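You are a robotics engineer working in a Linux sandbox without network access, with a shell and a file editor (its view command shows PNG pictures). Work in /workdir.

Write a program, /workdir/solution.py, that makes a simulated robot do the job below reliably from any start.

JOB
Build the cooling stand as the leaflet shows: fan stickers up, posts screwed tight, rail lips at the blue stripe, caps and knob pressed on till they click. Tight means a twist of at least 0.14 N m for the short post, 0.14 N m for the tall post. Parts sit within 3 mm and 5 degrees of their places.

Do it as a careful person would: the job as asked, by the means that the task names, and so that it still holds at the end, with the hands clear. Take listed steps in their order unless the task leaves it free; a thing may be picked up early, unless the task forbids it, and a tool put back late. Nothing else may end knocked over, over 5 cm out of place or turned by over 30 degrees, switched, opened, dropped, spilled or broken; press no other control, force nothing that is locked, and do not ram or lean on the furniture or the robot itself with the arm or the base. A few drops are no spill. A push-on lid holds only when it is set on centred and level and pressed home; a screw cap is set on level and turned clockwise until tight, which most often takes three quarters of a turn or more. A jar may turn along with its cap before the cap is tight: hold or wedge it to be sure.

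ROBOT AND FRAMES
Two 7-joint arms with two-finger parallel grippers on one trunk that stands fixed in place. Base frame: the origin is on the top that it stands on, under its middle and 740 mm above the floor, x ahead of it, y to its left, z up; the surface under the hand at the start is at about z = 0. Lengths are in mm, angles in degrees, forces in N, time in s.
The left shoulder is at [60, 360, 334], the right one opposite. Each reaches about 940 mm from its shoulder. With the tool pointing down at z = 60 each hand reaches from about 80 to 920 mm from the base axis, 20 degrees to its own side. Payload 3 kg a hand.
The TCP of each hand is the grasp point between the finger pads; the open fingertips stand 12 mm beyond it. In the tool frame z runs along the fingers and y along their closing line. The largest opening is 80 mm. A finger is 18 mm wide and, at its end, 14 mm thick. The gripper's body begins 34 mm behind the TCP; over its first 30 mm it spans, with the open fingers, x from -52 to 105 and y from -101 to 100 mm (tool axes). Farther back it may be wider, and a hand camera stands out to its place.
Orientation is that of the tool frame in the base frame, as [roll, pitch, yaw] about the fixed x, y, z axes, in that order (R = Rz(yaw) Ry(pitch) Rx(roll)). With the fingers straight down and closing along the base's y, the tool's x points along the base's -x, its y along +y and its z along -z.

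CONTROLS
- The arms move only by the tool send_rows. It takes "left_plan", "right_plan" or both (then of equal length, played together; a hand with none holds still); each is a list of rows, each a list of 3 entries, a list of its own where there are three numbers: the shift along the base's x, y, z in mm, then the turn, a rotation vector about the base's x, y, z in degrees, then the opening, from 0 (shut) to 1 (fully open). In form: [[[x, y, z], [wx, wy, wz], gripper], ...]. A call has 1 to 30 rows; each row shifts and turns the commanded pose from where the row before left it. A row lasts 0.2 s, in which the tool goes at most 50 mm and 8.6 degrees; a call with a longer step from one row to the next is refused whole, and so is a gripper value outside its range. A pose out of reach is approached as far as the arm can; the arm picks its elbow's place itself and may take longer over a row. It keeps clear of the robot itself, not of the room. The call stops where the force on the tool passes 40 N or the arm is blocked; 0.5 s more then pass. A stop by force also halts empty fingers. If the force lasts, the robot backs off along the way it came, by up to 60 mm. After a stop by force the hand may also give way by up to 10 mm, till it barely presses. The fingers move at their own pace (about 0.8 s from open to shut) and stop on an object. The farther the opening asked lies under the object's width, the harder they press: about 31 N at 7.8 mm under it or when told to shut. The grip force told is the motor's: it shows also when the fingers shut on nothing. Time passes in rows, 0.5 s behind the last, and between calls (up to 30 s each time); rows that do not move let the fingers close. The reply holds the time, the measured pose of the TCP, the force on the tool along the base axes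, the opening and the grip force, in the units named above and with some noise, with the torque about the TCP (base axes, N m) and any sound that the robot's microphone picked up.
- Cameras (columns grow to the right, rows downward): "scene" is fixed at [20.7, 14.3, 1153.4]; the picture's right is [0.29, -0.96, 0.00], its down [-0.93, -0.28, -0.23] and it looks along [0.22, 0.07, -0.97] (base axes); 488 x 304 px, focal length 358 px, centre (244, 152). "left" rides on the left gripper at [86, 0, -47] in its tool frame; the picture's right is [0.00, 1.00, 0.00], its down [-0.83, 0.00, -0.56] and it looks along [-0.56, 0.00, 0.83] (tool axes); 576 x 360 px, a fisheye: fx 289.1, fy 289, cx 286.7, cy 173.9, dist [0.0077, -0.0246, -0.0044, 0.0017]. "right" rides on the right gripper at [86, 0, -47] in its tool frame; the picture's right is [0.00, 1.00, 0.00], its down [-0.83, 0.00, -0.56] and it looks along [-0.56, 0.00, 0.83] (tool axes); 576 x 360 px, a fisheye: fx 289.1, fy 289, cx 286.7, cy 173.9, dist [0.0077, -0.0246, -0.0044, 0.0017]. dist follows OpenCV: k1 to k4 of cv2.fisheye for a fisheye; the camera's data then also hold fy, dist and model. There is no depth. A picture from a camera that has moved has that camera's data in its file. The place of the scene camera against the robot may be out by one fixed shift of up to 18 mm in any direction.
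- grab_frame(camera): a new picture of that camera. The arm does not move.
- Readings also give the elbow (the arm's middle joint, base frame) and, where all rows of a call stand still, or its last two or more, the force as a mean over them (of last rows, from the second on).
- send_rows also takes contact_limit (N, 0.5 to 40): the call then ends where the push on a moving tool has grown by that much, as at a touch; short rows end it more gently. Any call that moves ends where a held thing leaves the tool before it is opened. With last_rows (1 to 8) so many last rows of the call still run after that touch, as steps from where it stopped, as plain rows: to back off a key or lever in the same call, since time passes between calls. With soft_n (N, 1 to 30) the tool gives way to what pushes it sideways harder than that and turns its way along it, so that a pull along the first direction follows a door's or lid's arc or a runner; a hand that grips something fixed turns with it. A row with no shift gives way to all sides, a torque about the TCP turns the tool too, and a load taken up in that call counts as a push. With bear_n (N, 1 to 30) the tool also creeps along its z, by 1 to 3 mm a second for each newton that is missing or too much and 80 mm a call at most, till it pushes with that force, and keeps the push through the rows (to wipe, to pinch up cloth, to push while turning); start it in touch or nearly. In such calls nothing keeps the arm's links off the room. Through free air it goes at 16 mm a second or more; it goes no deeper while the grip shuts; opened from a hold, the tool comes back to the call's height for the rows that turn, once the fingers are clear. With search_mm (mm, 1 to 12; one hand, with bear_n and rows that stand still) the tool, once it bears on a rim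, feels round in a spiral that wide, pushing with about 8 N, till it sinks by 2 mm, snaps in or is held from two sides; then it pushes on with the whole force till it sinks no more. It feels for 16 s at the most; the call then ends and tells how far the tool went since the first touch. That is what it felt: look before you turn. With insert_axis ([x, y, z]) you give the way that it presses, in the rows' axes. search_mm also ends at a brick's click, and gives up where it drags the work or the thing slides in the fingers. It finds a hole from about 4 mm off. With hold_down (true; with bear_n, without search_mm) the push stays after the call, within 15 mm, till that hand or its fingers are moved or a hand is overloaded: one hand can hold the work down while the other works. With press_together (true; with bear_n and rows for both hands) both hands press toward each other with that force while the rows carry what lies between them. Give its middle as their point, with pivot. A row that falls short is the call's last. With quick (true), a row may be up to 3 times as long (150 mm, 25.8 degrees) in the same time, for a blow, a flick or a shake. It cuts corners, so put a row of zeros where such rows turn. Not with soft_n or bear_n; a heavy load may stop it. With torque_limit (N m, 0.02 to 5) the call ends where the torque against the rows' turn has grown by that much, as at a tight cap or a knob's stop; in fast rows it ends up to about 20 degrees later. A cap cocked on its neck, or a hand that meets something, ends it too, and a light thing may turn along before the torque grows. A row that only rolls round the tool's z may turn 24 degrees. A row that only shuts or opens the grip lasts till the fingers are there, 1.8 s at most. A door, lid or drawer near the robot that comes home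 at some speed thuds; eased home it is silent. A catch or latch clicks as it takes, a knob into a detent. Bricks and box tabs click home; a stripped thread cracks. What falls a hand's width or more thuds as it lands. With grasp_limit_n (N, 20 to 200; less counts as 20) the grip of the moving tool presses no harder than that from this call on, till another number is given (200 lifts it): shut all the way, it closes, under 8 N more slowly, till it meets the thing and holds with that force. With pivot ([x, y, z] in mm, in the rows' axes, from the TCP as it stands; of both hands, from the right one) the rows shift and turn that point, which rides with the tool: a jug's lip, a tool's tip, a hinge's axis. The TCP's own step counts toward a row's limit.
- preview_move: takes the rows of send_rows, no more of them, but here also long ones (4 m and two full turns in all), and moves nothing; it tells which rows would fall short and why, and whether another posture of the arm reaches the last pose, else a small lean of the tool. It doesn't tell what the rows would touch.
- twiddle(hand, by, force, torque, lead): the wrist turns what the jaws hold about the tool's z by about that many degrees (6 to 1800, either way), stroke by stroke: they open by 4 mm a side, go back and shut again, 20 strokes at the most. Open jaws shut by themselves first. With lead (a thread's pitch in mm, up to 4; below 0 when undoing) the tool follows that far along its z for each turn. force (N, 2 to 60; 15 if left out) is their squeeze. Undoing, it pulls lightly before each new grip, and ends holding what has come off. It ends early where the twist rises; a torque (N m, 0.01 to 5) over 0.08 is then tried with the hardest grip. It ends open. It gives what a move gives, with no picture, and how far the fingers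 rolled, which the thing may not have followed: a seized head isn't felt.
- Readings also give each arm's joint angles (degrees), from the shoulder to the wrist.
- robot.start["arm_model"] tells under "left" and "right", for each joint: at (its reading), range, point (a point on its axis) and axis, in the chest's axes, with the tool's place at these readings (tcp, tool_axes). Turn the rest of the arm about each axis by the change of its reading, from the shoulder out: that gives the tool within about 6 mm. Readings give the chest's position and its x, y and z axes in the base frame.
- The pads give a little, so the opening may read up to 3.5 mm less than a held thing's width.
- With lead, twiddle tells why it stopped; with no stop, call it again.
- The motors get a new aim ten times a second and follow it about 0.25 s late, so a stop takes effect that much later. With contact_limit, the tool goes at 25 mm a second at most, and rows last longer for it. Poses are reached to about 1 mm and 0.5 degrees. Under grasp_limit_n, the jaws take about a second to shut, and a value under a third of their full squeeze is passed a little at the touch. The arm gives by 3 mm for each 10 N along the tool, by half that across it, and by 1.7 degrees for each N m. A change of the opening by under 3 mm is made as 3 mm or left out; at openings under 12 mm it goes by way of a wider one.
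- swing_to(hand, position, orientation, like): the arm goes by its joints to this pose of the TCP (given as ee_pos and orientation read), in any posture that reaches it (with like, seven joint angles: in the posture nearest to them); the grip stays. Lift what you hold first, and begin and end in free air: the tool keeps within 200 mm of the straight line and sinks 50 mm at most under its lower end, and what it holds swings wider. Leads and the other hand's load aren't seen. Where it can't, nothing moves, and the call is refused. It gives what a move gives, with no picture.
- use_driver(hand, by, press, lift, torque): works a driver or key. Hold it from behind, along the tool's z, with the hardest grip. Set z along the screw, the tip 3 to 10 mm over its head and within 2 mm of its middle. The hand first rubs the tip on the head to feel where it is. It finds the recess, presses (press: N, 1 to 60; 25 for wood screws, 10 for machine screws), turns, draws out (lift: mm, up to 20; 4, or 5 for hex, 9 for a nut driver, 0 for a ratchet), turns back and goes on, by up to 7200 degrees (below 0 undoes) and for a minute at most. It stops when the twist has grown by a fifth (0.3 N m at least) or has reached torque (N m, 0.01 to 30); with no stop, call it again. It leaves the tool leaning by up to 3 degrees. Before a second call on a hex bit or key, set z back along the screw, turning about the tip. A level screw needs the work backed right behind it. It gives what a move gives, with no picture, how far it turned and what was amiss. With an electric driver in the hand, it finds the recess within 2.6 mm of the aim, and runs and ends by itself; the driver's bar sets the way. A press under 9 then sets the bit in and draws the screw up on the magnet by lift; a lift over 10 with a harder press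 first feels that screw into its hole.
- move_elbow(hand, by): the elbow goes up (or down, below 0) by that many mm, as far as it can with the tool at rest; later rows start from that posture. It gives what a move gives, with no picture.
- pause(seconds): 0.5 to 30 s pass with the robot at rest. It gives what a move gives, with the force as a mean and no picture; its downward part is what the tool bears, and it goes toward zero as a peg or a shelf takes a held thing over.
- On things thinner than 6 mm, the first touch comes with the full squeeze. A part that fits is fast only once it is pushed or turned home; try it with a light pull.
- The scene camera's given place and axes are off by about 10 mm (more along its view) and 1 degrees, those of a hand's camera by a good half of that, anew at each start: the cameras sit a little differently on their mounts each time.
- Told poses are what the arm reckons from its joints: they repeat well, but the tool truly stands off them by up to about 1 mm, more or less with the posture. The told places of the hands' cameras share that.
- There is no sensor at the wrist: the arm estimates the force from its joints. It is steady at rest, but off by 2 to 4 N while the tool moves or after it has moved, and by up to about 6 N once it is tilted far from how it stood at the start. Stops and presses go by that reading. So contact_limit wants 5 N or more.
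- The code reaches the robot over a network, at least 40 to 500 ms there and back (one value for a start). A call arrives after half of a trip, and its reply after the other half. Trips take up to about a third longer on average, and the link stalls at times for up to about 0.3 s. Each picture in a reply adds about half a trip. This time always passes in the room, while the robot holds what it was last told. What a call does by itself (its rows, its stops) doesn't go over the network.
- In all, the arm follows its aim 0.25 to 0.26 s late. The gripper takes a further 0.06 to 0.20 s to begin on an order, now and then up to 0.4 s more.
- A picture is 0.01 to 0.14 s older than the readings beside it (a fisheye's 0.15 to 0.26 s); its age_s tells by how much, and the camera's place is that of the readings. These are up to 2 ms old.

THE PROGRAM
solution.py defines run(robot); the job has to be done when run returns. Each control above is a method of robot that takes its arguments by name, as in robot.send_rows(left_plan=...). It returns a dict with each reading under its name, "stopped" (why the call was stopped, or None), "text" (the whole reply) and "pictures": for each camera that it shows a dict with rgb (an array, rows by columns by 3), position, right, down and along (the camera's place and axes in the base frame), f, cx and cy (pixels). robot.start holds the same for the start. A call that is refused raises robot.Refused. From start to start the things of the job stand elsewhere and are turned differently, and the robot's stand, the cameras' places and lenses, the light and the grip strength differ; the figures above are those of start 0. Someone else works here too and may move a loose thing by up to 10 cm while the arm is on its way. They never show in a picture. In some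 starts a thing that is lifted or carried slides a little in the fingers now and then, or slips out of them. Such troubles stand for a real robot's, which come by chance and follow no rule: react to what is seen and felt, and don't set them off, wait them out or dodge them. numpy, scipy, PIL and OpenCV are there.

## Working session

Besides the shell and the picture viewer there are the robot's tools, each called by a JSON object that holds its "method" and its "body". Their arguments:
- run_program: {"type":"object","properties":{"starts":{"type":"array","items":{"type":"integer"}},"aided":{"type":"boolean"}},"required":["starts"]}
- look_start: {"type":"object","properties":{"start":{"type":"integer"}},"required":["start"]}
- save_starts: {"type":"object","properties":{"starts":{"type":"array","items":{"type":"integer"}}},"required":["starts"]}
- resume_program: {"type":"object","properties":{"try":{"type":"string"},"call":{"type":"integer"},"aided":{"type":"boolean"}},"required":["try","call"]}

Start 0 reads:
t: 0.0
left_ee_pos: [472.0, 433.6, 309.2]
left_orientation: [180.0, 0.0, -180.0]
left_contact_force: [0.0, 0.0, 0.0]
left_torque: [0.0, 0.0, 0.0]
left_gripper_width: 80.0
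left_grip_force: 0.0
left_joint angles: [-10.8, -20.9, 0.6, 144.3, 0.3, 56.6, -10.4]
left_elbow: [25.1, 351.7, 659.0]
right_ee_pos: [571.4, -120.5, 300.7]
right_orientation: [-180.0, 0.0, 179.9]
right_contact_force: [0.0, 0.0, 0.0]
right_torque: [0.0, 0.0, 0.0]
right_gripper_width: 80.0
right_grip_force: 0.1
right_joint angles: [20.1, 4.6, 5.1, 117.6, -0.5, 57.8, 25.5]
right_elbow: [158.1, -316.0, 642.2]
chest position: [-0.1, -0.1, 334.0]
chest axes: [[1.0, 0.0, 0.0], [0.0, 1.0, 0.0], [0.0, 0.0, 1.0]]
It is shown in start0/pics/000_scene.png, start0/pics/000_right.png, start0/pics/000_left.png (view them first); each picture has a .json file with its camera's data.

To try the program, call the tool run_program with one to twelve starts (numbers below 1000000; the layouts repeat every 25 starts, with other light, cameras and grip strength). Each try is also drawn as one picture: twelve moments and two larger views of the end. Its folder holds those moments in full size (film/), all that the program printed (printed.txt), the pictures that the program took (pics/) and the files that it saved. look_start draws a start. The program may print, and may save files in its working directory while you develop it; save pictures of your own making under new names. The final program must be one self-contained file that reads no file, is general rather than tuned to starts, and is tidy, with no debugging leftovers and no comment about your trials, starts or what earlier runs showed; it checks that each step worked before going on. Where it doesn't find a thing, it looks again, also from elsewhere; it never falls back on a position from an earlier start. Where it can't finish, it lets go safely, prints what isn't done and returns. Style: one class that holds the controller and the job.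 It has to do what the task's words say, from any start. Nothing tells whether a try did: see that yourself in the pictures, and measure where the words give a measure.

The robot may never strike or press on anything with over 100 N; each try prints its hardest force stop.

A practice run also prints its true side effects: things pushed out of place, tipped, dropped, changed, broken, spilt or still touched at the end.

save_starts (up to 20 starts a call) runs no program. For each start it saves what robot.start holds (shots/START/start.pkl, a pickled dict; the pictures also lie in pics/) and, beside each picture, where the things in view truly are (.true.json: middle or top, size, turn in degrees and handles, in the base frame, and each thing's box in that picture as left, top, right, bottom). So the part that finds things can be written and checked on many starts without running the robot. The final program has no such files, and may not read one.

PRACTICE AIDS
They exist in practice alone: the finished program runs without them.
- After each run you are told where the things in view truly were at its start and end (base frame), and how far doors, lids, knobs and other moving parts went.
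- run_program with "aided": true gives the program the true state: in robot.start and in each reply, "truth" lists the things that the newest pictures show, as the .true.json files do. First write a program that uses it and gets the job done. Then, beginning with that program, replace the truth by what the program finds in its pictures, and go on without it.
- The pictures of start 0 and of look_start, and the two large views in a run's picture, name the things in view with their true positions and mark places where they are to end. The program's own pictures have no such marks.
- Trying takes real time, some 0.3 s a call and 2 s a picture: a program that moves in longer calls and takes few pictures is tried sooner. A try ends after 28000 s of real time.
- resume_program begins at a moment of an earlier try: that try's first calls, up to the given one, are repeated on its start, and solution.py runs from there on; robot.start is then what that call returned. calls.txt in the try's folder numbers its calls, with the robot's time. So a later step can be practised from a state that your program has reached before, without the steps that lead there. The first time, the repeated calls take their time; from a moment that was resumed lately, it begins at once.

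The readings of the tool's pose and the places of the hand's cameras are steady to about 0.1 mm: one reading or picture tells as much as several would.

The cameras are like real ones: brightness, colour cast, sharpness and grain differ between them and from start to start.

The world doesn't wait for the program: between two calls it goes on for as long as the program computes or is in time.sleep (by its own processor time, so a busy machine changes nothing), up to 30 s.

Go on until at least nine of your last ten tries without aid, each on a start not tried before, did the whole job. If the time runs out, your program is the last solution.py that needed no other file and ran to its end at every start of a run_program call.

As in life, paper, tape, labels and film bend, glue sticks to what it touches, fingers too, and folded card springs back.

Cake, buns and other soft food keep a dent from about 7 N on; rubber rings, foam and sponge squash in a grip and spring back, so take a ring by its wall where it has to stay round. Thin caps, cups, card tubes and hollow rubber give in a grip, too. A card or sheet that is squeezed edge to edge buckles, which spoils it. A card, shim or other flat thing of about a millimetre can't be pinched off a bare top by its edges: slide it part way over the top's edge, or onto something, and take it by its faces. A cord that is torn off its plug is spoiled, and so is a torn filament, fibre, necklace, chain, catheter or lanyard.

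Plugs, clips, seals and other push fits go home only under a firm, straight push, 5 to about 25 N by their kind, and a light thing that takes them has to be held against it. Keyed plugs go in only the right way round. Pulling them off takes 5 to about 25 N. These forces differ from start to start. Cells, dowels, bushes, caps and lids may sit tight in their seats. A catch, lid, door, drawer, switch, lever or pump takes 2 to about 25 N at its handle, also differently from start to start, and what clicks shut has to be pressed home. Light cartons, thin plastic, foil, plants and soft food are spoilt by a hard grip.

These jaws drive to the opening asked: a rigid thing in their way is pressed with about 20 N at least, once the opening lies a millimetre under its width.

```bash
cd /workdir; ls -laR . | head -50; cat start0/pics/*.json; nproc; python3 -c "import cv2, scipy, numpy; print(cv2.__version__, scipy.__version__, numpy.__version__)"; pip list 2>/dev/null
```

```text
.:
total 16
drwxr-xr-x  4 agent agent 4096 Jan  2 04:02 .
drwxr-xr-x 22 root  root  4096 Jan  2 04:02 ..
drwxr-xr-x  2 agent agent 4096 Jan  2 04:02 pics
drwxr-xr-x  3 agent agent 4096 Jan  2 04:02 start0

./pics:
total 8
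drwxr-xr-x 2 agent agent 4096 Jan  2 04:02 .
drwxr-xr-x 4 agent agent 4096 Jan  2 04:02 ..

./start0:
total 12
drwxr-xr-x 3 agent agent 4096 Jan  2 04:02 .
drwxr-xr-x 4 agent agent 4096 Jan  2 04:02 ..
drwxr-xr-x 2 agent agent 4096 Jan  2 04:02 pics

./start0/pics:
total 832
drwxr-xr-x 2 agent agent   4096 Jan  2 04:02 .
drwxr-xr-x 3 agent agent   4096 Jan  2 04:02 ..
-rw-r--r-- 1 agent agent    268 Jan  1  1970 000_left.json
-rw-r--r-- 1 agent agent 274200 Jan  1  1970 000_left.png
-rw-r--r-- 1 agent agent    270 Jan  1  1970 000_right.json
-rw-r--r-- 1 agent agent 287912 Jan  1  1970 000_right.png
-rw-r--r-- 1 agent agent    194 Jan  1  1970 000_scene.json
-rw-r--r-- 1 agent agent 264521 Jan  1  1970 000_scene.png
{"position": [385.7, 434.6, 356.7], "right": [0.0011, 1.0, -0.0016], "down": [0.8269, -0.0, 0.5624], "along": [0.5624, -0.0019, -0.8269], "f": 289.1, "cx": 286.7, "cy": 173.9, "fy": 289.0, "dist": [0.0077, -0.0246, -0.0044, 0.0017], "model": "fisheye", "age_s": 0.188}{"position": [485.7, -121.2, 348.5], "right": [0.0012, 1.0, -0.0012], "down": [0.8264, -0.0003, 0.563], "along": [0.563, -0.0017, -0.8264], "f": 289.1, "cx": 286.7, "cy": 173.9, "fy": 289.0, "dist": [0.0077, -0.0246, -0.0044, 0.0017], "model": "fisheye", "age_s": 0.202}{"position": [20.7, 14.3, 1153.4], "right": [0.2923, -0.9563, 0.0], "down": [-0.9307, -0.2844, -0.2302], "along": [0.2202, 0.0673, -0.9731], "f": 357.8, "cx": 244.0, "cy": 152.0, "age_s": 0.026}2
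4.12.0 1.16.1 2.3.5
```

View /workdir/start0/pics/000_scene.png

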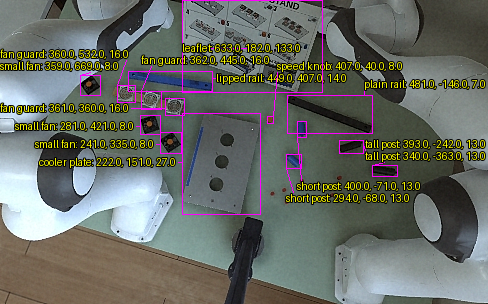

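View /workdir/start0/pics/000_right.png

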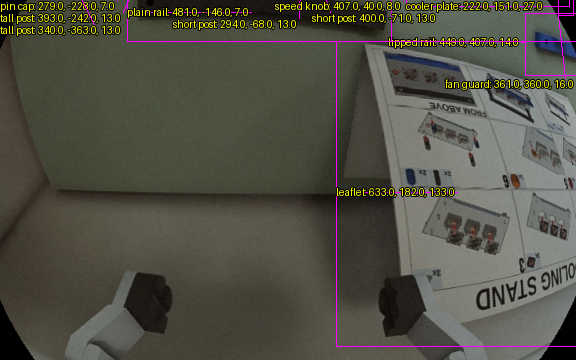

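View /workdir/start0/pics/000_left.png

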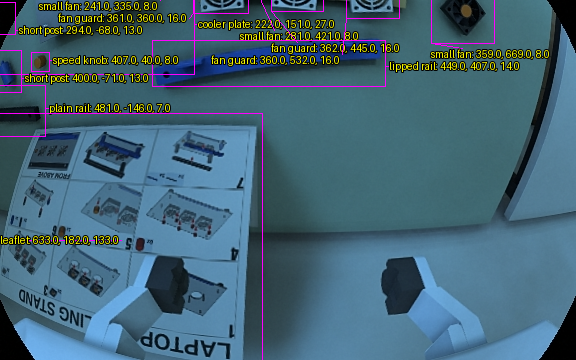

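{"method": "save_starts", "body": {"starts": [0,1,2,3,4,5,6,7,8,9,10,11]}}

```text
shots/0: start.pkl, pics/000_scene.true.json, pics/000_right.true.json, pics/000_left.true.json
shots/1: start.pkl, pics/000_scene.true.json, pics/000_right.true.json, pics/000_left.true.json
shots/2: start.pkl, pics/000_scene.true.json, pics/000_right.true.json, pics/000_left.true.json
shots/3: start.pkl, pics/000_scene.true.json, pics/000_right.true.json, pics/000_left.true.json
shots/4: start.pkl, pics/000_scene.true.json, pics/000_right.true.json, pics/000_left.true.json
shots/5: start.pkl, pics/000_scene.true.json, pics/000_right.true.json, pics/000_left.true.json
shots/6: start.pkl, pics/000_scene.true.json, pics/000_right.true.json, pics/000_left.true.json
shots/7: start.pkl, pics/000_scene.true.json, pics/000_right.true.json, pics/000_left.true.json
shots/8: start.pkl, pics/000_scene.true.json, pics/000_right.true.json, pics/000_left.true.json
shots/9: start.pkl, pics/000_scene.true.json, pics/000_right.true.json, pics/000_left.true.json
shots/10: start.pkl, pics/000_scene.true.json, pics/000_right.true.json, pics/000_left.true.json
shots/11: start.pkl, pics/000_scene.true.json, pics/000_right.true.json, pics/000_left.true.json
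```

```bash
cd /workdir; ls -R shots/0; python3 - <<'E'
import json,pickle
d=json.load(open('shots/0/pics/000_scene.true.json'))
print(json.dumps(d)[:9000])
s=pickle.load(open('shots/0/start.pkl','rb'))
for k,v in s.items():
    if k!='pictures': print(k, repr(v)[:3000])
E
```

```text
shots/0:
pics
start.pkl

shots/0/pics:
000_left.json
000_left.png
000_left.true.json
000_right.json
000_right.png
000_right.true.json
000_scene.json
000_scene.png
000_scene.true.json
{"time_s": 0.0, "things": [{"name": "cooler plate", "centre": [222.0, 151.0, 27.0], "size": [300.0, 190.0, 54.0], "yaw": -176.0, "tilt": 0, "foot_top_z": [0.0, 54.0], "box": [182, 113, 260, 214]}, {"name": "small fan", "centre": [241.0, 335.0, 8.0], "size": [50.0, 50.0, 15.0], "yaw": 141.0, "tilt": 0, "foot_top_z": [0.0, 15.0], "box": [160, 132, 181, 153]}, {"name": "fan guard", "centre": [361.0, 360.0, 16.0], "size": [50.0, 50.0, 8.0], "yaw": -89.0, "tilt": 0, "foot_top_z": [12.0, 20.0], "box": [165, 98, 184, 115]}, {"name": "small fan", "centre": [281.0, 421.0, 8.0], "size": [50.0, 50.0, 15.0], "yaw": 124.0, "tilt": 0, "foot_top_z": [0.0, 15.0], "box": [140, 115, 160, 134]}, {"name": "fan guard", "centre": [362.0, 445.0, 16.0], "size": [50.0, 50.0, 8.0], "yaw": -95.0, "tilt": 0, "foot_top_z": [12.0, 20.0], "box": [141, 91, 161, 109]}, {"name": "small fan", "centre": [359.0, 669.0, 8.0], "size": [50.0, 50.0, 15.0], "yaw": -126.0, "tilt": 0, "foot_top_z": [0.0, 15.0], "box": [80, 75, 100, 95]}, {"name": "fan guard", "centre": [360.0, 532.0, 16.0], "size": [50.0, 50.0, 8.0], "yaw": -82.0, "tilt": 0, "foot_top_z": [12.0, 20.0], "box": [117, 85, 135, 102]}, {"name": "lipped rail", "centre": [449.0, 407.0, 14.0], "size": [290.0, 24.0, 28.0], "yaw": -83.0, "tilt": 0, "foot_top_z": [0.0, 28.0], "box": [128, 71, 212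, 91]}, {"name": "plain rail", "centre": [481.0, -146.0, 7.0], "size": [290.0, 24.0, 14.0], "yaw": -96.0, "tilt": 0, "foot_top_z": [0.0, 14.0], "box": [287, 95, 372, 133]}, {"name": "pin cap", "centre": [279.0, -228.0, 7.0], "size": [12.0, 12.0, 13.0], "yaw": -35.0, "tilt": 0, "foot_top_z": [0.0, 13.0]}, {"name": "short post", "centre": [400.0, -71.0, 13.0], "size": [25.0, 25.0, 51.0], "yaw": -160.0, "tilt": 90, "foot_top_z": [0.0, 25.0], "box": [297, 121, 306, 137]}, {"name": "short post", "centre": [294.0, -68.0, 13.0], "size": [25.0, 25.0, 51.0], "yaw": 64.0, "tilt": 90, "foot_top_z": [0.0, 25.0], "box": [286, 154, 301, 168]}, {"name": "tall post", "centre": [393.0, -242.0, 13.0], "size": [25.0, 25.0, 75.0], "yaw": -56.0, "tilt": 90, "foot_top_z": [0.0, 25.0], "box": [339, 140, 363, 153]}, {"name": "tall post", "centre": [340.0, -363.0, 13.0], "size": [25.0, 25.0, 75.0], "yaw": -84.0, "tilt": 90, "foot_top_z": [0.0, 25.0], "box": [372, 165, 397, 176]}, {"name": "speed knob", "centre": [407.0, 40.0, 8.0], "size": [20.0, 20.0, 16.0], "yaw": 162.0, "tilt": 0, "foot_top_z": [0.0, 16.0], "box": [267, 116, 273, 123]}, {"name": "leaflet", "centre": [633.0, 182.0, 133.0], "size": [420.0, 193.0, 265.0], "yaw": -92.0, "tilt": 0, "foot_top_z": [0.0, 265.0], "box": [182, 0, 322, 92]}]}
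stopped None
text 't: 0.0\nleft_ee_pos: [472.0, 433.6, 309.2]\nleft_orientation: [180.0, 0.0, -180.0]\nleft_contact_force: [0.0, 0.0, 0.0]\nleft_torque: [0.0, 0.0, 0.0]\nleft_gripper_width: 80.0\nleft_grip_force: 0.0\nleft_joint angles: [-10.8, -20.9, 0.6, 144.3, 0.3, 56.6, -10.4]\nleft_elbow: [25.1, 351.7, 659.0]\nright_ee_pos: [571.4, -120.5, 300.7]\nright_orientation: [-180.0, 0.0, 179.9]\nright_contact_force: [0.0, 0.0, 0.0]\nright_torque: [0.0, 0.0, 0.0]\nright_gripper_width: 80.0\nright_grip_force: 0.1\nright_joint angles: [20.1, 4.6, 5.1, 117.6, -0.5, 57.8, 25.5]\nright_elbow: [158.1, -316.0, 642.2]\nchest position: [-0.1, -0.1, 334.0]\nchest axes: [[1.0, 0.0, 0.0], [0.0, 1.0, 0.0], [0.0, 0.0, 1.0]]'
t 0.0
left_ee_pos [472.0, 433.6, 309.2]
left_orientation [180.0, 0.0, -180.0]
left_contact_force [0.0, 0.0, 0.0]
left_torque [0.0, 0.0, 0.0]
left_gripper_width 80.0
left_grip_force 0.0
left_joint angles [-10.8, -20.9, 0.6, 144.3, 0.3, 56.6, -10.4]
left_elbow [25.1, 351.7, 659.0]
right_ee_pos [571.4, -120.5, 300.7]
right_orientation [-180.0, 0.0, 179.9]
right_contact_force [0.0, 0.0, 0.0]
right_torque [0.0, 0.0, 0.0]
right_gripper_width 80.0
right_grip_force 0.1
right_joint angles [20.1, 4.6, 5.1, 117.6, -0.5, 57.8, 25.5]
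right_elbow [158.1, -316.0, 642.2]
chest position [-0.1, -0.1, 334.0]
chest axes [[1.0, 0.0, 0.0], [0.0, 1.0, 0.0], [0.0, 0.0, 1.0]]
arm_model {'left': {'at': [-10.79, -20.89, 0.65, 144.3, 0.25, 56.58, -10.37], 'range': [[-164.0, 164.0], [-99.0, 99.0], [-164.0, 164.0], [6.0, 174.0], [-164.0, 164.0], [-33.0, 179.0], [-209.0, 119.0]], 'point': [[60.0, 360.0, 0.0], [60.0, 360.0, 0.0], [-50.7, 338.9, 295.3], [25.2, 352.4, 324.7], [385.3, 417.7, 182.1], [385.3, 417.7, 182.1], [471.9, 433.5, 75.1]], 'axis': [[0.0, 0.0, -1.0], [-0.1872, 0.9823, 0.0], [0.3503, 0.0668, -0.9343], [-0.1769, 0.9842, 0.004], [-0.8212, -0.1498, 0.5507], [-0.1793, 0.9838, 0.0003], [-0.0001, -0.0004, 1.0]], 'slides': [False, False, False, False, False, False, False], 'tcp': [471.9, 433.6, -24.9], 'tool_axes': [[-1.0, 0.0007, -0.0001], [0.0007, 1.0, 0.0004], [0.0001, 0.0004, -1.0]]}, 'right': {'at': [20.12, 4.62, 5.08, 117.57, -0.47, 57.77, 25.49], 'range': [[-164.0, 164.0], [-99.0, 99.0], [-164.0, 164.0], [6.0, 174.0], [-164.0, 164.0], [-33.0, 179.0], [-209.0, 119.0]], 'point': [[60.0, -360.0, 0.0], [60.0, -360.0, 0.0], [83.9, -351.2, 315.0], [158.3, -316.2, 308.4], [491.8, -158.4, 173.8], [491.8, -158.4, 173.8], [571.4, -120.5, 66.8]], 'axis': [[0.0, 0.0, 1.0], [-0.3439, 0.939, 0.0], [0.0756, 0.0277, 0.9968], [-0.4254, 0.905, 0.0071], [0.7644, 0.3635, -0.5325], [-0.4293, 0.9031, 0.0002], [0.0009, 0.0006, -1.0]], 'slides': [False, False, False, False, False, False, False], 'tcp': [571.5, -120.5, -33.2], 'tool_axes': [[-1.0, 0.001, -0.0009], [0.001, 1.0, 0.0006], [0.0009, 0.0006, -1.0]]}}
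```

```bash
cd /workdir; python3 - <<'E'
import json,pickle,cv2,numpy as np
ims=[]
for s in range(12):
    d=pickle.load(open(f'shots/{s}/start.pkl','rb'))
    ims.append(d['pictures']['scene']['rgb'][:,:,::-1])
    print(s,d['left_ee_pos'],d['right_ee_pos'],d['pictures']['scene']['position'],d['pictures']['scene']['along'], d['chest position'])
print({k:(v if k!='rgb' else v.shape) for k,v in d['pictures']['left'].items()})
cv2.imwrite('m.png',np.vstack([np.hstack(ims[i*3:i*3+3]) for i in range(4)]))
E
```

```text
0 [472.0, 433.6, 309.2] [571.4, -120.5, 300.7] [  20.7   14.3 1153.4] [ 0.2202  0.0673 -0.9731] [-0.1, -0.1, 334.0]
1 [570.5, 216.5, 271.7] [521.1, -350.3, 252.7] [  11.3   28.  1129.3] [ 0.2171 -0.0094 -0.9761] [0.0, 0.0, 333.9]
2 [479.7, 469.7, 338.0] [582.3, -13.4, 274.8] [-64.  938.7 652.3] [ 0.4537 -0.6203 -0.6398] [-0.0, -0.1, 334.1]
3 [606.8, 130.2, 344.0] [482.3, -372.3, 341.8] [  93.4 -132.4 1090.4] [ 0.1744  0.1202 -0.9773] [0.1, -0.1, 334.0]
4 [487.0, 317.4, 344.3] [547.9, -162.4, 339.6] [  -5.6 -169.2 1126.1] [ 0.2277  0.2028 -0.9524] [0.0, -0.1, 334.0]
5 [572.1, 178.7, 294.4] [609.4, -333.3, 326.0] [-88.6   5.1 858.8] [ 0.3946  0.0279 -0.9184] [-0.0, -0.0, 334.0]
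6 [546.9, 120.2, 252.3] [525.5, -361.3, 251.8] [ -20.9  -49.3 1097.6] [ 0.302   0.0415 -0.9524] [-0.1, -0.1, 334.0]
7 [524.6, 279.7, 260.8] [585.2, -193.3, 304.2] [  51.6   -5.7 1140.9] [ 0.158   0.0284 -0.987 ] [0.0, 0.1, 334.0]
8 [484.5, 25.4, 348.6] [446.8, -337.0, 321.6] [ -38.4  -31.4 1078.2] [ 0.3152 -0.0106 -0.949 ] [0.0, 0.0, 333.9]
9 [674.4, 121.9, 350.2] [564.7, -298.8, 300.6] [-81.6   6.  864. ] [ 0.4566  0.0349 -0.889 ] [0.1, 0.1, 334.1]
10 [614.6, 112.7, 350.9] [488.7, -259.5, 351.8] [ -65.5   12.1 1075.8] [ 0.3142 -0.0043 -0.9493] [0.1, 0.1, 334.1]
11 [483.8, -26.9, 264.9] [369.4, -560.9, 297.9] [-91.6 -19.8 858.6] [ 0.3766 -0.1092 -0.9199] [0.0, 0.1, 333.9]
{'position': array([397.8, -25.9, 312.9]), 'right': array([5.0e-04, 1.0e+00, 1.8e-03]), 'down': array([ 0.8267, -0.0014,  0.5627]), 'along': array([ 0.5627,  0.0012, -0.8267]), 'f': 289.1, 'cx': 286.7, 'cy': 173.9, 'fy': 289.0, 'dist': array([ 0.0077, -0.0246, -0.0044,  0.0017]), 'model': 'fisheye', 'age_s': 0.224, 'rgb': (360, 576, 3)}
```

View /workdir/m.png

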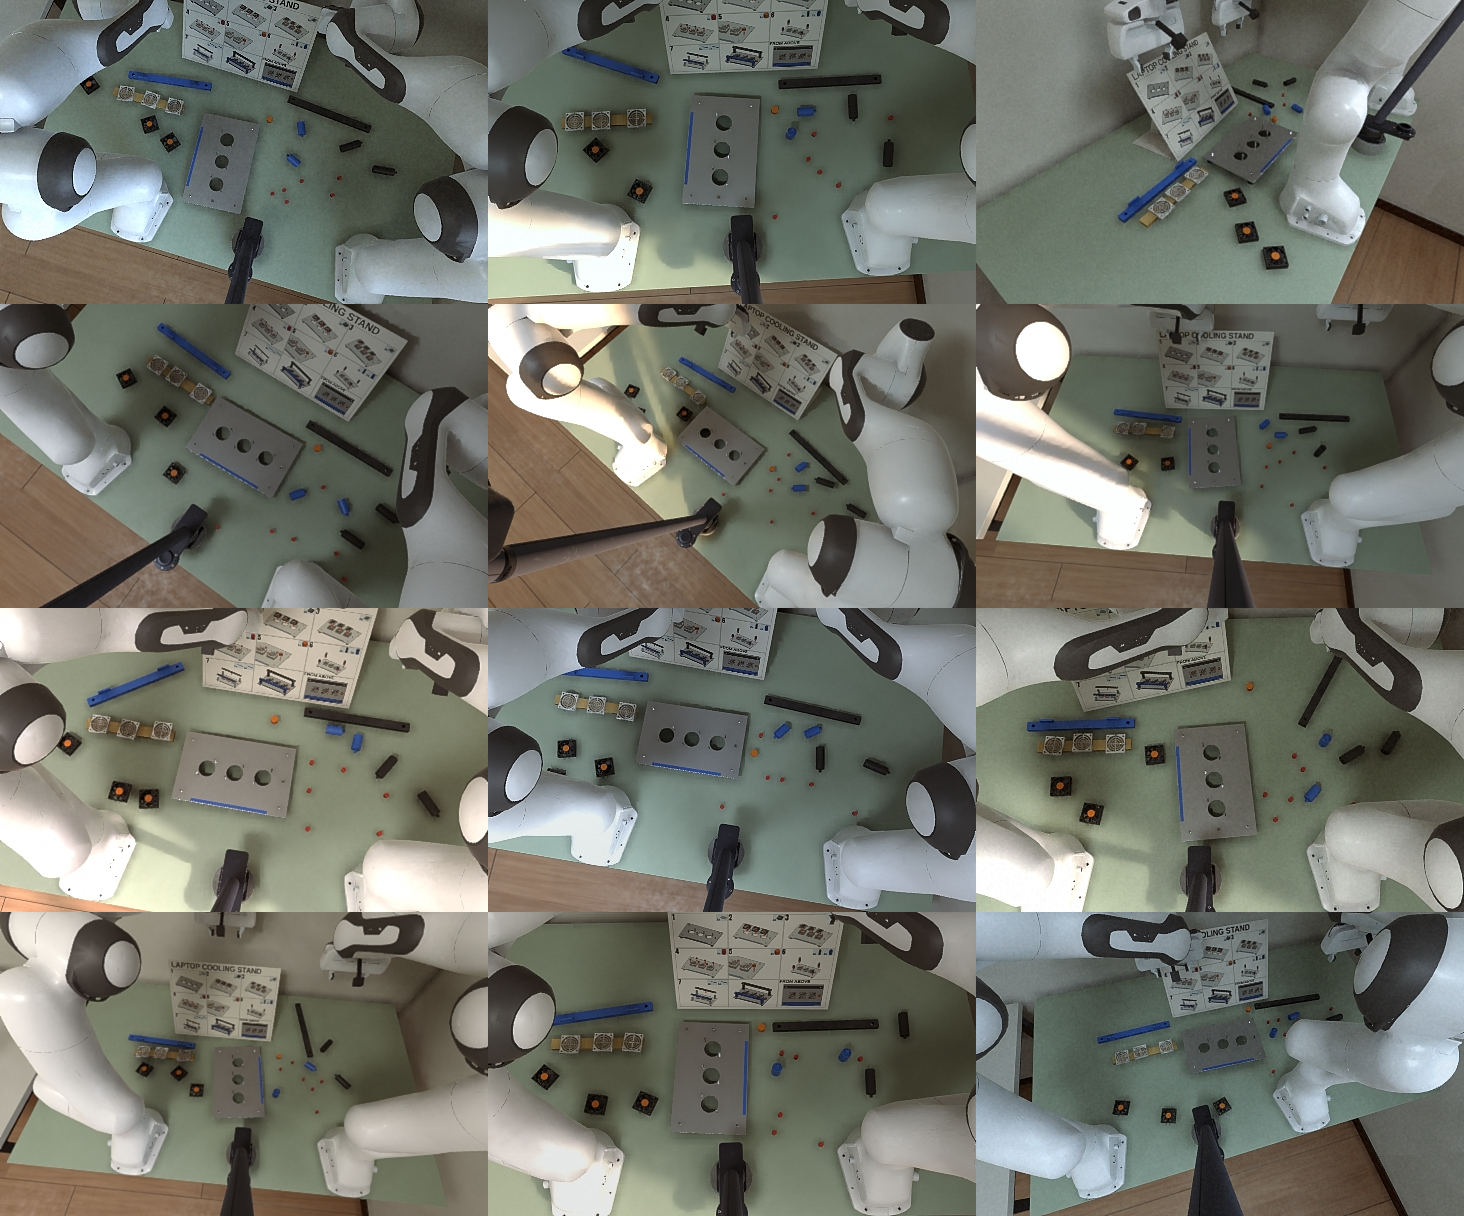

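{"method": "save_starts", "body": {"starts": [12,13,14,15,16,17,18,19,20,21,22,23,24]}}

```text
shots/12: start.pkl, pics/000_scene.true.json, pics/000_right.true.json, pics/000_left.true.json
shots/13: start.pkl, pics/000_scene.true.json, pics/000_right.true.json, pics/000_left.true.json
shots/14: start.pkl, pics/000_scene.true.json, pics/000_right.true.json, pics/000_left.true.json
shots/15: start.pkl, pics/000_scene.true.json, pics/000_right.true.json, pics/000_left.true.json
shots/16: start.pkl, pics/000_scene.true.json, pics/000_right.true.json, pics/000_left.true.json
shots/17: start.pkl, pics/000_scene.true.json, pics/000_right.true.json, pics/000_left.true.json
shots/18: start.pkl, pics/000_scene.true.json, pics/000_right.true.json, pics/000_left.true.json
shots/19: start.pkl, pics/000_scene.true.json, pics/000_right.true.json, pics/000_left.true.json
shots/20: start.pkl, pics/000_scene.true.json, pics/000_right.true.json, pics/000_left.true.json
shots/21: start.pkl, pics/000_scene.true.json, pics/000_right.true.json, pics/000_left.true.json
shots/22: start.pkl, pics/000_scene.true.json, pics/000_right.true.json, pics/000_left.true.json
shots/23: start.pkl, pics/000_scene.true.json, pics/000_right.true.json, pics/000_left.true.json
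shots/24: start.pkl, pics/000_scene.true.json, pics/000_right.true.json, pics/000_left.true.json
```

{"method": "look_start", "body": {"start": 6}}

```text
t: 0.0
left_ee_pos: [546.9, 120.2, 252.3]
left_orientation: [-180.0, -0.1, -180.0]
left_contact_force: [0.0, 0.0, 0.0]
left_torque: [0.0, 0.0, 0.0]
left_gripper_width: 80.0
left_grip_force: 0.0
left_joint angles: [42.2, 4.7, -16.1, 125.3, 1.7, 50.2, 25.0]
left_elbow: [153.1, 306.1, 642.0]
right_ee_pos: [525.5, -361.3, 251.8]
right_orientation: [180.0, -0.1, 179.9]
right_contact_force: [0.0, 0.0, 0.0]
right_torque: [0.0, 0.0, 0.0]
right_gripper_width: 80.0
right_grip_force: 0.1
right_joint angles: [-1.2, -7.7, 1.0, 140.3, 0.1, 47.5, -0.2]
right_elbow: [98.9, -358.9, 657.8]
chest position: [-0.1, -0.1, 334.0]
chest axes: [[1.0, 0.0, 0.0], [0.0, 1.0, 0.0], [0.0, 0.0, 1.0]]
pictures: runs/003_start6/pics/000_scene.png, runs/003_start6/pics/000_right.png, runs/003_start6/pics/000_left.png
```

```bash
cd /workdir; python3 - <<'E'
import json,pickle,cv2,numpy as np
ims=[]
for s in range(12,25):
    d=pickle.load(open(f'shots/{s}/start.pkl','rb'))
    ims.append(d['pictures']['scene']['rgb'][:,:,::-1])
ims+= [ims[0]*0]*2
cv2.imwrite('m.png',np.vstack([np.hstack(ims[i*3:i*3+3]) for i in range(5)]))
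for s in range(25):
    d=pickle.load(open(f'shots/{s}/start.pkl','rb'))
    T={}
    for c in ('scene','left','right'):
        for t in json.load(open(f'shots/{s}/pics/000_{c}.true.json'))['things']:
            T[(t['name'],tuple(t['centre']))]=t
    print('---',s,d['left_ee_pos'],d['right_ee_pos'],d['pictures']['scene']['position'])
    by={}
    for (n,c),t in T.items(): by.setdefault(n,[]).append((int(c[0]),int(c[1]),int(t['yaw']))+((t['tilt'],) if t['tilt'] and 'post' not in n else ()))
    print('; '.join(f"{n}:{' '.join(str(x).replace(' ','') for x in v)}" for n,v in sorted(by.items())))
    S=globals().setdefault('S',{})
    for (n,c),t in T.items(): S.setdefault(n,set()).add((tuple(t['size']),t['tilt'],tuple(t['foot_top_z'])))
print(S)
E
```

```text
--- 0 [472.0, 433.6, 309.2] [571.4, -120.5, 300.7] [  20.7   14.3 1153.4]
cooler plate:(222,151,-176); fan guard:(361,360,-89) (362,445,-95) (360,532,-82); leaflet:(633,182,-92); lipped rail:(449,407,-83); pin cap:(279,-228,-35); plain rail:(481,-146,-96); short post:(400,-71,-160) (294,-68,64); small fan:(241,335,141) (281,421,124) (359,669,-126); speed knob:(407,40,162); tall post:(393,-242,-56) (340,-363,-84)
--- 1 [570.5, 216.5, 271.7] [521.1, -350.3, 252.7] [  11.3   28.  1129.3]
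cooler plate:(256,40,173); fan guard:(360,270,-90) (358,368,-88) (360,440,-90); leaflet:(582,-36,-91); lipped rail:(528,346,-112); pin cap:(290,-216,-32) (325,-433,15); plain rail:(440,-275,-90); short post:(354,-201,-90) (291,-150,-76); small fan:(158,265,60) (278,383,-47); speed knob:(365,-113,-103); tall post:(357,-330,177) (226,-411,-11)
--- 2 [479.7, 469.7, 338.0] [582.3, -13.4, 274.8] [-64.  938.7 652.3]
cooler plate:(300,250,-90); fan guard:(360,470,-90) (357,553,-92) (352,620,-90); lipped rail:(416,561,90); pin cap:(418,79,170) (387,-136,160) (347,-69,70); plain rail:(520,-38,176); short post:(381,20,-47) (283,-61,160); small fan:(224,466,-33) (136,542,-133) (46,560,131); tall post:(512,-157,-177) (414,-260,-105)
--- 3 [606.8, 130.2, 344.0] [482.3, -372.3, 341.8] [  93.4 -132.4 1090.4]
cooler plate:(297,13,-86); fan guard:(360,220,-90) (362,316,-91) (360,390,-90); lipped rail:(467,330,-93); pin cap:(330,-252,115) (188,-384,113); plain rail:(475,-251,-88); short post:(270,-201,-36) (312,-333,-127); small fan:(111,140,-91) (239,269,-4) (270,449,-28); speed knob:(421,-174,28); tall post:(249,-396,89) (368,-450,-95)
--- 4 [487.0, 317.4, 344.3] [547.9, -162.4, 339.6] [  -5.6 -169.2 1126.1]
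cooler plate:(257,155,-89); fan guard:(357,362,-91) (363,467,-84) (360,540,-90); lipped rail:(468,415,-84); pin cap:(243,-111,-138) (402,-78,108) (298,-108,-122) (278,-284,26); plain rail:(469,-168,-97); short post:(395,-146,-14) (316,-184,133); small fan:(268,359,4) (144,513,-159) (201,607,107); tall post:(398,-246,110)
--- 5 [572.1, 178.7, 294.4] [609.4, -333.3, 326.0] [-88.6   5.1 858.8]
cooler plate:(289,66,-172); fan guard:(356,254,-95) (363,374,-91) (360,439,-90); leaflet:(585,81,-87); lipped rail:(432,354,-94); pin cap:(307,-253,-150); plain rail:(475,-344,-89); short post:(420,-133,138) (378,-203,-87); small fan:(223,234,-168) (218,383,-32); speed knob:(328,-155,126); tall post:(307,-343,-124) (410,-314,-75)
--- 6 [546.9, 120.2, 252.3] [525.5, -361.3, 251.8] [ -20.9  -49.3 1097.6]
cooler plate:(278,45,-91); fan guard:(367,264,-89) (358,357,-96) (360,440,-90); lipped rail:(501,373,123); pin cap:(266,-155,-40) (337,-239,-27) (344,-153,-63) (285,-355,-137); plain rail:(486,-260,-91); short post:(444,-207,-91) (413,-267,173); small fan:(177,258,102) (184,339,-2) (293,514,153); tall post:(357,-347,146)
--- 7 [524.6, 279.7, 260.8] [585.2, -193.3, 304.2] [  51.6   -5.7 1140.9]
cooler plate:(300,150,-90); fan guard:(354,357,-90) (359,450,-86) (357,535,-92); leaflet:(622,177,-92); lipped rail:(462,464,-86); pin cap:(347,-47,-63); plain rail:(447,-186,-94); short post:(364,-102,141) (382,-197,-56); small fan:(181,388,-161) (217,510,13) (125,527,-8); speed knob:(291,-35,-94); tall post:(301,-227,-174) (303,-392,-105)
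--- 8 [484.5, 25.4, 348.6] [446.8, -337.0, 321.6] [ -38.4  -31.4 1078.2]
cooler plate:(249,-39,-177); fan guard:(360,220,-90) (366,308,-92) (360,384,-96); lipped rail:(421,318,90); pin cap:(209,-171,45) (142,-193,-120) (194,-237,14) (312,-257,68) (273,-277,-127) (174,-398,-39); plain rail:(524,-362,-32); short post:(203,-291,136); small fan:(328,117,-85) (175,276,-102) (250,360,91)
--- 9 [674.4, 121.9, 350.2] [564.7, -298.8, 300.6] [-81.6   6.  864. ]
cooler plate:(272,38,7); fan guard:(360,270,-90) (361,367,-91) (360,440,-90); lipped rail:(422,381,-93); pin cap:(343,-130,-3) (379,-179,107) (307,-223,88) (304,-297,2); plain rail:(556,-230,-170); short post:(231,-112,-108) (362,-254,-123); small fan:(218,193,-86) (283,276,-125) (286,417,68); tall post:(468,-322,142)
--- 10 [614.6, 112.7, 350.9] [488.7, -259.5, 351.8] [ -65.5   12.1 1075.8]
cooler plate:(258,48,-3); fan guard:(358,258,-97) (360,338,-92) (355,426,-91); lipped rail:(448,355,-82); pin cap:(311,-179,-41) (323,-141,90) (302,-351,-132); plain rail:(400,-266,-89); short post:(272,-124,-113) (308,-306,-104); small fan:(192,219,66) (191,346,172) (268,486,143); tall post:(232,-368,176) (393,-479,176)
--- 11 [483.8, -26.9, 264.9] [369.4, -560.9, 297.9] [-91.6 -19.8 858.6]
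cooler plate:(308,-146,-93); fan guard:(360,70,-90) (365,170,-89) (360,240,-90); lipped rail:(466,183,-90); pin cap:(150,-301,-143) (364,-361,-115) (289,-405,-21) (361,-406,-54) (212,-506,-41) (353,-645,-11); plain rail:(439,-477,-95); short post:(302,-356,-113); small fan:(75,-76,-75) (94,114,163) (168,270,161)
--- 12 [469.3, 305.4, 298.3] [524.2, -125.6, 355.2] [  19.4 1099.9  420.1]
cooler plate:(209,157,-179); fan guard:(359,362,-88) (365,440,-87) (362,539,-92); lipped rail:(537,548,-97); pin cap:(237,35,153) (222,-56,-16) (205,-112,-92) (312,-177,20) (324,-262,-149); plain rail:(515,-155,3); short post:(281,-49,81) (378,-84,86); small fan:(215,335,-73) (115,508,-24) (292,638,-153)
--- 13 [622.4, 143.4, 300.7] [575.9, -237.8, 281.0] [-81.8  -3.5 863.8]
cooler plate:(303,49,-91); fan guard:(360,267,-92) (358,370,-89) (360,440,-90); lipped rail:(454,378,-89); pin cap:(314,-144,-2) (352,-178,-154); plain rail:(575,-243,-67); short post:(208,-176,-82) (449,-255,62); small fan:(249,273,-82) (254,366,-96) (241,485,-71); speed knob:(288,-207,177); tall post:(395,-359,101) (313,-423,-74)
--- 14 [574.6, 292.7, 253.8] [505.3, -179.2, 342.0] [-37.9 955.9 707.3]
cooler plate:(299,180,91); fan guard:(360,370,-90) (360,460,-85) (360,540,-90); lipped rail:(460,490,72); pin cap:(277,-83,98) (312,-100,-64) (287,-340,-133); plain rail:(491,-199,-79); short post:(381,-127,106) (339,-206,-151); small fan:(259,408,-59) (156,462,2) (145,605,-156); tall post:(456,-286,149) (372,-301,98)
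--- 15 [577.9, -78.9, 251.8] [454.4, -495.0, 321.6] [  47.9  -88.6 1078.7]
cooler plate:(237,-85,-3); fan guard:(363,167,-94) (366,252,-91) (363,339,-86); lipped rail:(448,164,-93); pin cap:(188,-230,-114) (205,-310,49) (263,-264,-75) (277,-331,-170) (298,-506,-165) (193,-556,171); plain rail:(455,-346,-92); short post:(372,-238,77); small fan:(321,70,-62) (84,120,180) (99,232,-155)
--- 16 [517.0, 7.8, 317.5] [427.6, -513.0, 361.4] [-87.7  -9.7 859.7]
cooler plate:(195,-51,-98); fan guard:(360,159,-84) (360,235,-80) (356,306,-86); lipped rail:(573,259,107); pin cap:(267,-259,155) (302,-260,38) (384,-264,-75) (413,-379,146) (208,-343,155) (252,-550,-36); plain rail:(460,-410,-89); short post:(416,-210,-94); small fan:(92,205,171) (264,176,43) (240,352,9)
--- 17 [535.8, 29.2, 315.7] [518.3, -429.4, 324.1] [ -27.3   -2.  1068.8]
cooler plate:(237,0,15); fan guard:(360,170,-90) (363,274,-89) (360,340,-90); lipped rail:(436,253,-90); pin cap:(331,-169,-168) (381,-306,88) (335,-416,-86) (339,-355,-7); plain rail:(568,-373,162); short post:(273,-199,179) (332,-248,-121); small fan:(137,203,3) (213,199,-110) (169,293,-31); tall post:(375,-445,-86)
--- 18 [565.5, 79.2, 272.4] [530.3, -345.6, 345.0] [  59.6  -22.6 1089.7]
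cooler plate:(300,0,-90); fan guard:(360,220,-90) (360,305,-90) (360,390,-90); lipped rail:(462,282,-92); pin cap:(369,-182,179) (216,-320,-116) (362,-336,-71) (364,-393,176) (400,-396,36); plain rail:(456,-322,-89); short post:(299,-209,-111) (360,-249,-120); small fan:(274,221,-132) (273,311,29) (280,420,155)
--- 19 [643.6, 192.6, 256.7] [477.7, -318.1, 335.4] [  42.5  -14.8 1142.4]
cooler plate:(247,88,-17); fan guard:(360,270,-90) (360,355,-90) (360,440,-90); lipped rail:(495,442,88); pin cap:(349,-111,16) (197,-169,176) (188,-238,21) (196,-274,-136); plain rail:(454,-297,-92); short post:(374,-179,-103) (314,-235,113); small fan:(230,291,161) (282,417,-52) (167,504,24); tall post:(381,-331,119)
--- 20 [675.1, 114.6, 273.1] [497.1, -377.2, 339.4] [  22.5  -60.1 1103. ]
cooler plate:(292,-39,2); fan guard:(360,220,-90) (359,286,-91) (362,377,-91); lipped rail:(437,293,-92); pin cap:(293,-245,174) (311,-276,-26) (302,-202,-142) (308,-166,-42) (172,-363,15) (200,-432,143); plain rail:(404,-359,89); short post:(351,-222,-105); small fan:(183,187,13) (211,294,-112) (188,387,-132)
--- 21 [652.1, -16.1, 304.4] [349.1, -388.8, 347.1] [-86.4 -20.2 862.2]
cooler plate:(262,-27,12); fan guard:(363,160,-82) (357,273,-89) (360,340,-90); lipped rail:(462,258,-91); pin cap:(362,-189,39) (188,-187,-38) (324,-334,58) (253,-293,78) (255,-425,107) (87,-493,70); plain rail:(495,-397,-75); short post:(206,-264,-121); small fan:(177,140,89) (153,257,175) (283,329,63)
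--- 22 [565.5, 286.9, 346.7] [502.3, -262.0, 298.4] [ 34.6 720.9 826.7]
cooler plate:(294,94,-96); fan guard:(360,320,-90) (360,405,-90) (363,479,-87); lipped rail:(426,417,-89); pin cap:(254,-93,-143) (284,-145,-172) (281,-208,20) (258,-259,-90); plain rail:(450,-240,-86); short post:(375,-116,175) (357,-177,112); small fan:(205,312,128) (294,342,-91) (289,483,9); tall post:(342,-261,-50)
--- 23 [448.1, 292.8, 350.3] [554.1, -79.2, 313.9] [  70.2 1010.5  524.5]
cooler plate:(227,131,176); fan guard:(360,370,-90) (357,448,-87) (360,540,-90); lipped rail:(421,446,-90); pin cap:(279,0,-132) (365,-167,-51) (220,-109,59) (251,-347,-80); plain rail:(534,-171,-82); short post:(385,-44,-108) (295,-90,-22); small fan:(187,312,-30) (286,293,-173) (129,494,0); tall post:(290,-218,-158)
--- 24 [532.8, 224.6, 342.5] [616.0, -189.5, 281.3] [ -39.3   30.9 1101.1]
cooler plate:(275,120,-95); fan guard:(360,320,-90) (366,394,-91) (367,490,-91); lipped rail:(457,416,-103); pin cap:(287,-86,-98) (293,-159,-177) (346,-136,-55); plain rail:(475,-212,-90); short post:(393,-215,-126) (173,-254,48); small fan:(289,355,-87) (185,378,168) (234,466,-20); tall post:(404,-304,-147) (310,-363,97)
{'cooler plate': {((300.0, 190.0, 54.0), 0, (0.0, 54.0))}, 'small fan': {((50.0, 50.0, 15.0), 0, (0.0, 15.0))}, 'fan guard': {((50.0, 50.0, 8.0), 0, (12.0, 20.0))}, 'lipped rail': {((290.0, 24.0, 28.0), 0, (0.0, 28.0))}, 'plain rail': {((290.0, 24.0, 14.0), 0, (0.0, 14.0))}, 'pin cap': {((12.0, 12.0, 13.0), 0, (0.0, 13.0))}, 'short post': {((25.0, 25.0, 51.0), 0, (0.0, 51.0)), ((25.0, 25.0, 51.0), 90, (0.0, 25.0))}, 'tall post': {((25.0, 25.0, 75.0), 0, (0.0, 75.0)), ((25.0, 25.0, 75.0), 90, (-4.0, 29.0)), ((25.0, 25.0, 75.0), 90, (0.0, 25.0))}, 'speed knob': {((20.0, 20.0, 16.0), 0, (0.0, 16.0))}, 'leaflet':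 {((420.0, 193.0, 265.0), 0, (0.0, 265.0))}}
```

View /workdir/m.png

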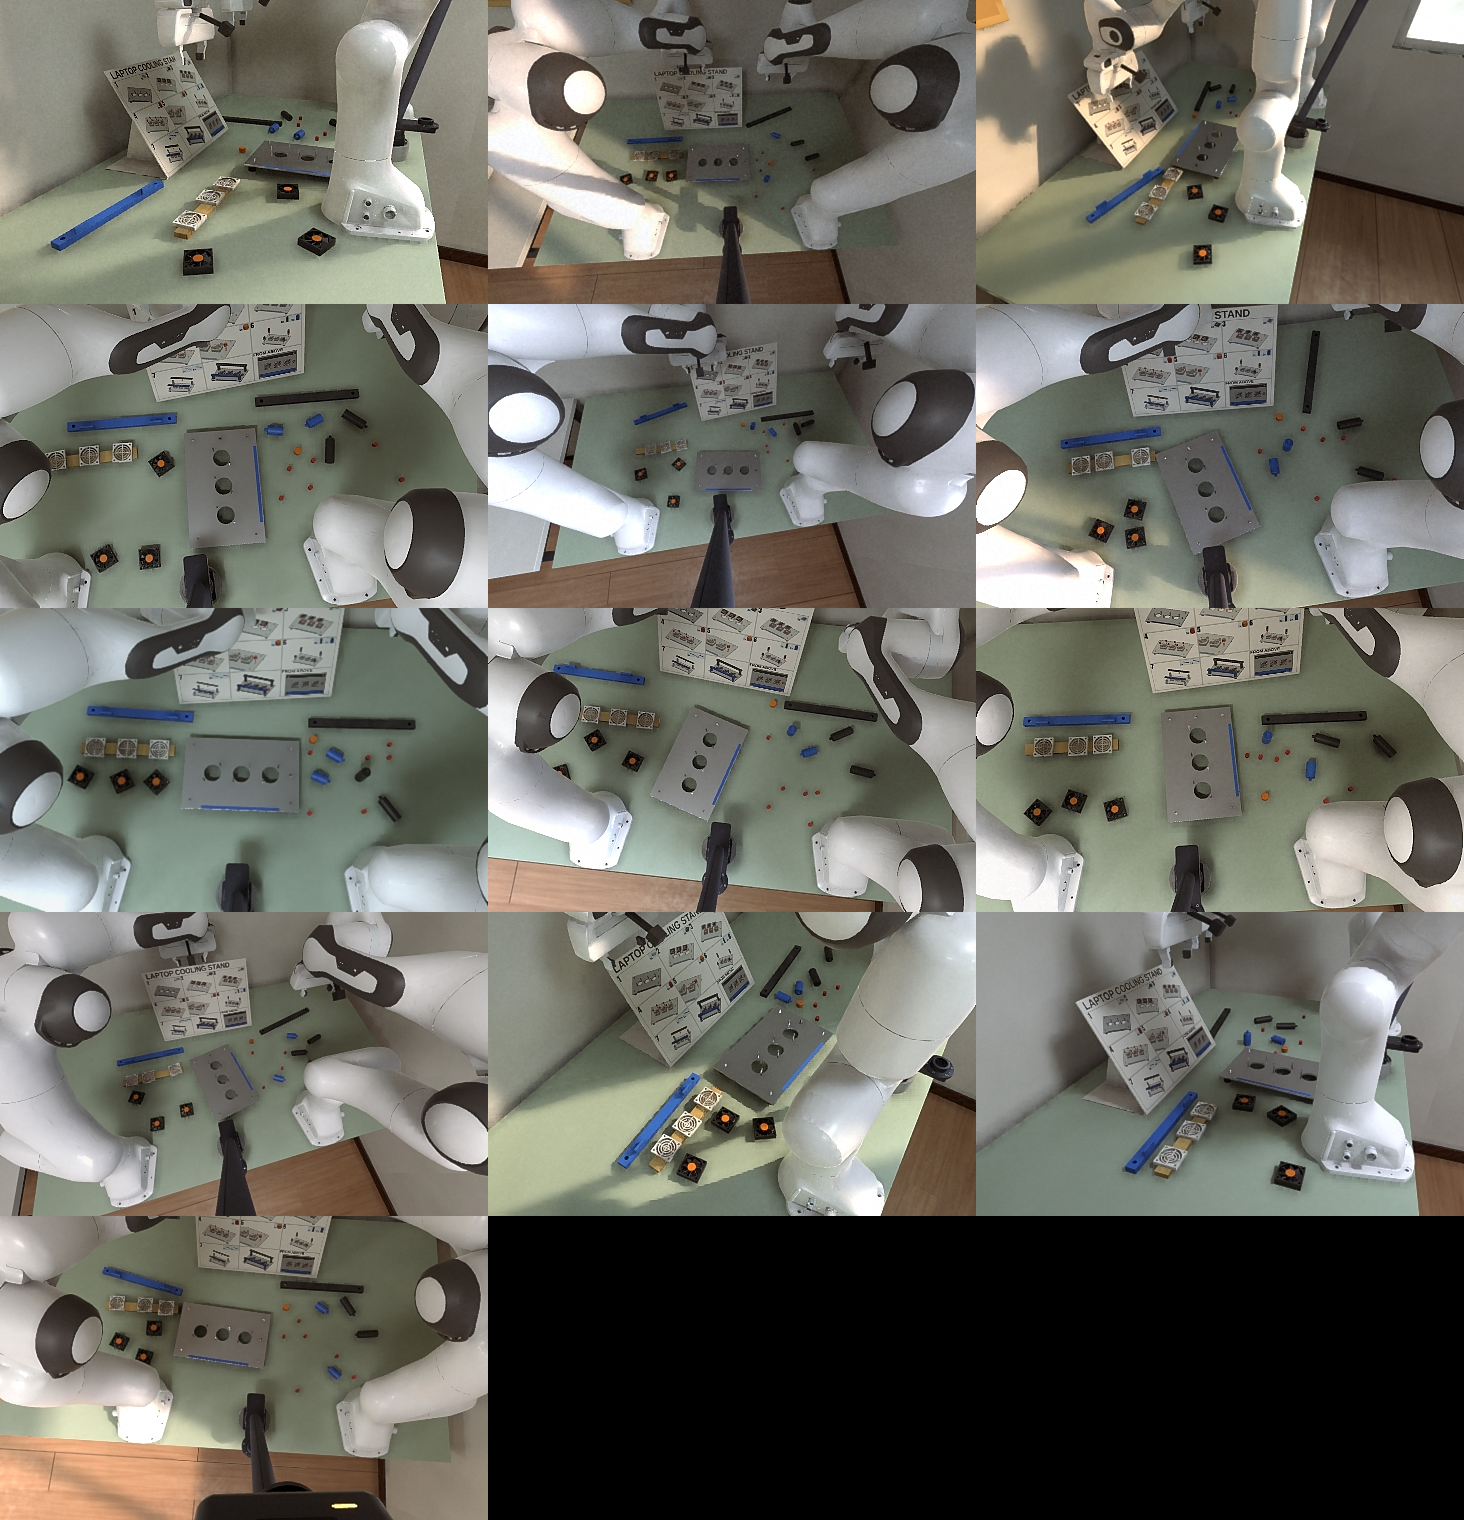

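```bash
mkdir -p /workdir/dev && cd /workdir && cat > dev/base.py <<'E'
import numpy as np, cv2, pickle, json
from scipy.spatial.transform import Rotation as Rot
def Rrpy(o): return Rot.from_euler('xyz', o, degrees=True).as_matrix()
def Rz(a): return Rot.from_euler('z', a, degrees=True).as_matrix()
def Ry(a): return Rot.from_euler('y', a, degrees=True).as_matrix()
def Rx(a): return Rot.from_euler('x', a, degrees=True).as_matrix()
DOWN=np.diag([-1.,1,-1])
CAM=np.array([86.,0,-47]); ALONG=np.array([-.5624,0,.8269])
class B:
    def __init__(s, robot):
        s.r=robot; s.st=robot.start; s.g={'left':1.,'right':1.}; s.n=0; s.log=[]
    def pose(s,h): return np.array(s.st[h+'_ee_pos']), Rrpy(s.st[h+'_orientation'])
    def send(s,h,rows,**k):
        s.st=s.r.send_rows(**{h+'_plan':rows},**k)
        if s.st['stopped']: print('STOP',s.st['stopped'])
        return s.st
    def move(s,h,p=None,R=None,g=None,step=40,**k):
        p0,R0=s.pose(h)
        if g is not None: s.g[h]=g
        d=np.zeros(3) if p is None else np.array(p)-p0
        w=np.zeros(3) if R is None else Rot.from_matrix(R@R0.T).as_rotvec(degrees=True)
        n=int(max(1,np.ceil(np.linalg.norm(d)/step),np.ceil(np.linalg.norm(w)/8)))
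        rows=[[(d/n).tolist(),(w/n).tolist(),s.g[h]]]*n
        while rows:
            s.send(h,rows[:30],**k); rows=rows[30:]
            if s.st['stopped']: break
        return s.st
    def shot(s,cam,name):
        r=s.r.grab_frame(camera=cam); s.st=r
        p=r['pictures'][cam]
        pickle.dump(r,open(name+'.pkl','wb'))
        return p
    def aim(s,h,target,dist,R):
        """TCP position so that the camera looks at target from dist."""
        return np.array(target)-R@ALONG*dist-R@CAM
E
cat dev/base.py > solution.py; cat >> solution.py <<'E'
def run(robot):
    b=B(robot)
    print(robot.start.get('truth'))
    print([m for m in dir(robot) if not m.startswith('_')])
    h='left'
    b.move(h,[420,250,330],DOWN)
    print(b.st['text'], b.st.keys(), b.st['pictures'].keys())
    R=Ry(-20)@DOWN
    k=0
    for (x,z) in ((655,205),(612,130),(565,55)):
        for y in (320,182,45):
            p=b.aim(h,[x,y,z],175,R)
            b.move(h,p,R); print(p,b.pose(h)[0])
            b.shot(h,f'leaf{k}'); k+=1
    b.move(h,[400,151,260],DOWN)
    R=Ry(34)@DOWN
    for t,d in (([222,151,20],300),([300,151,20],190),([360,445,10],200),([260,380,10],200),([449,407,10],250)):
        b.move(h,b.aim(h,t,d,R),R); print(b.pose(h)[0],b.st['left_joint angles'])
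        b.shot(h,f'top{k}'); k+=1
    print(b.st['text'], b.st.keys(), b.st['pictures'].keys())
E
```

```text
(no output)
```

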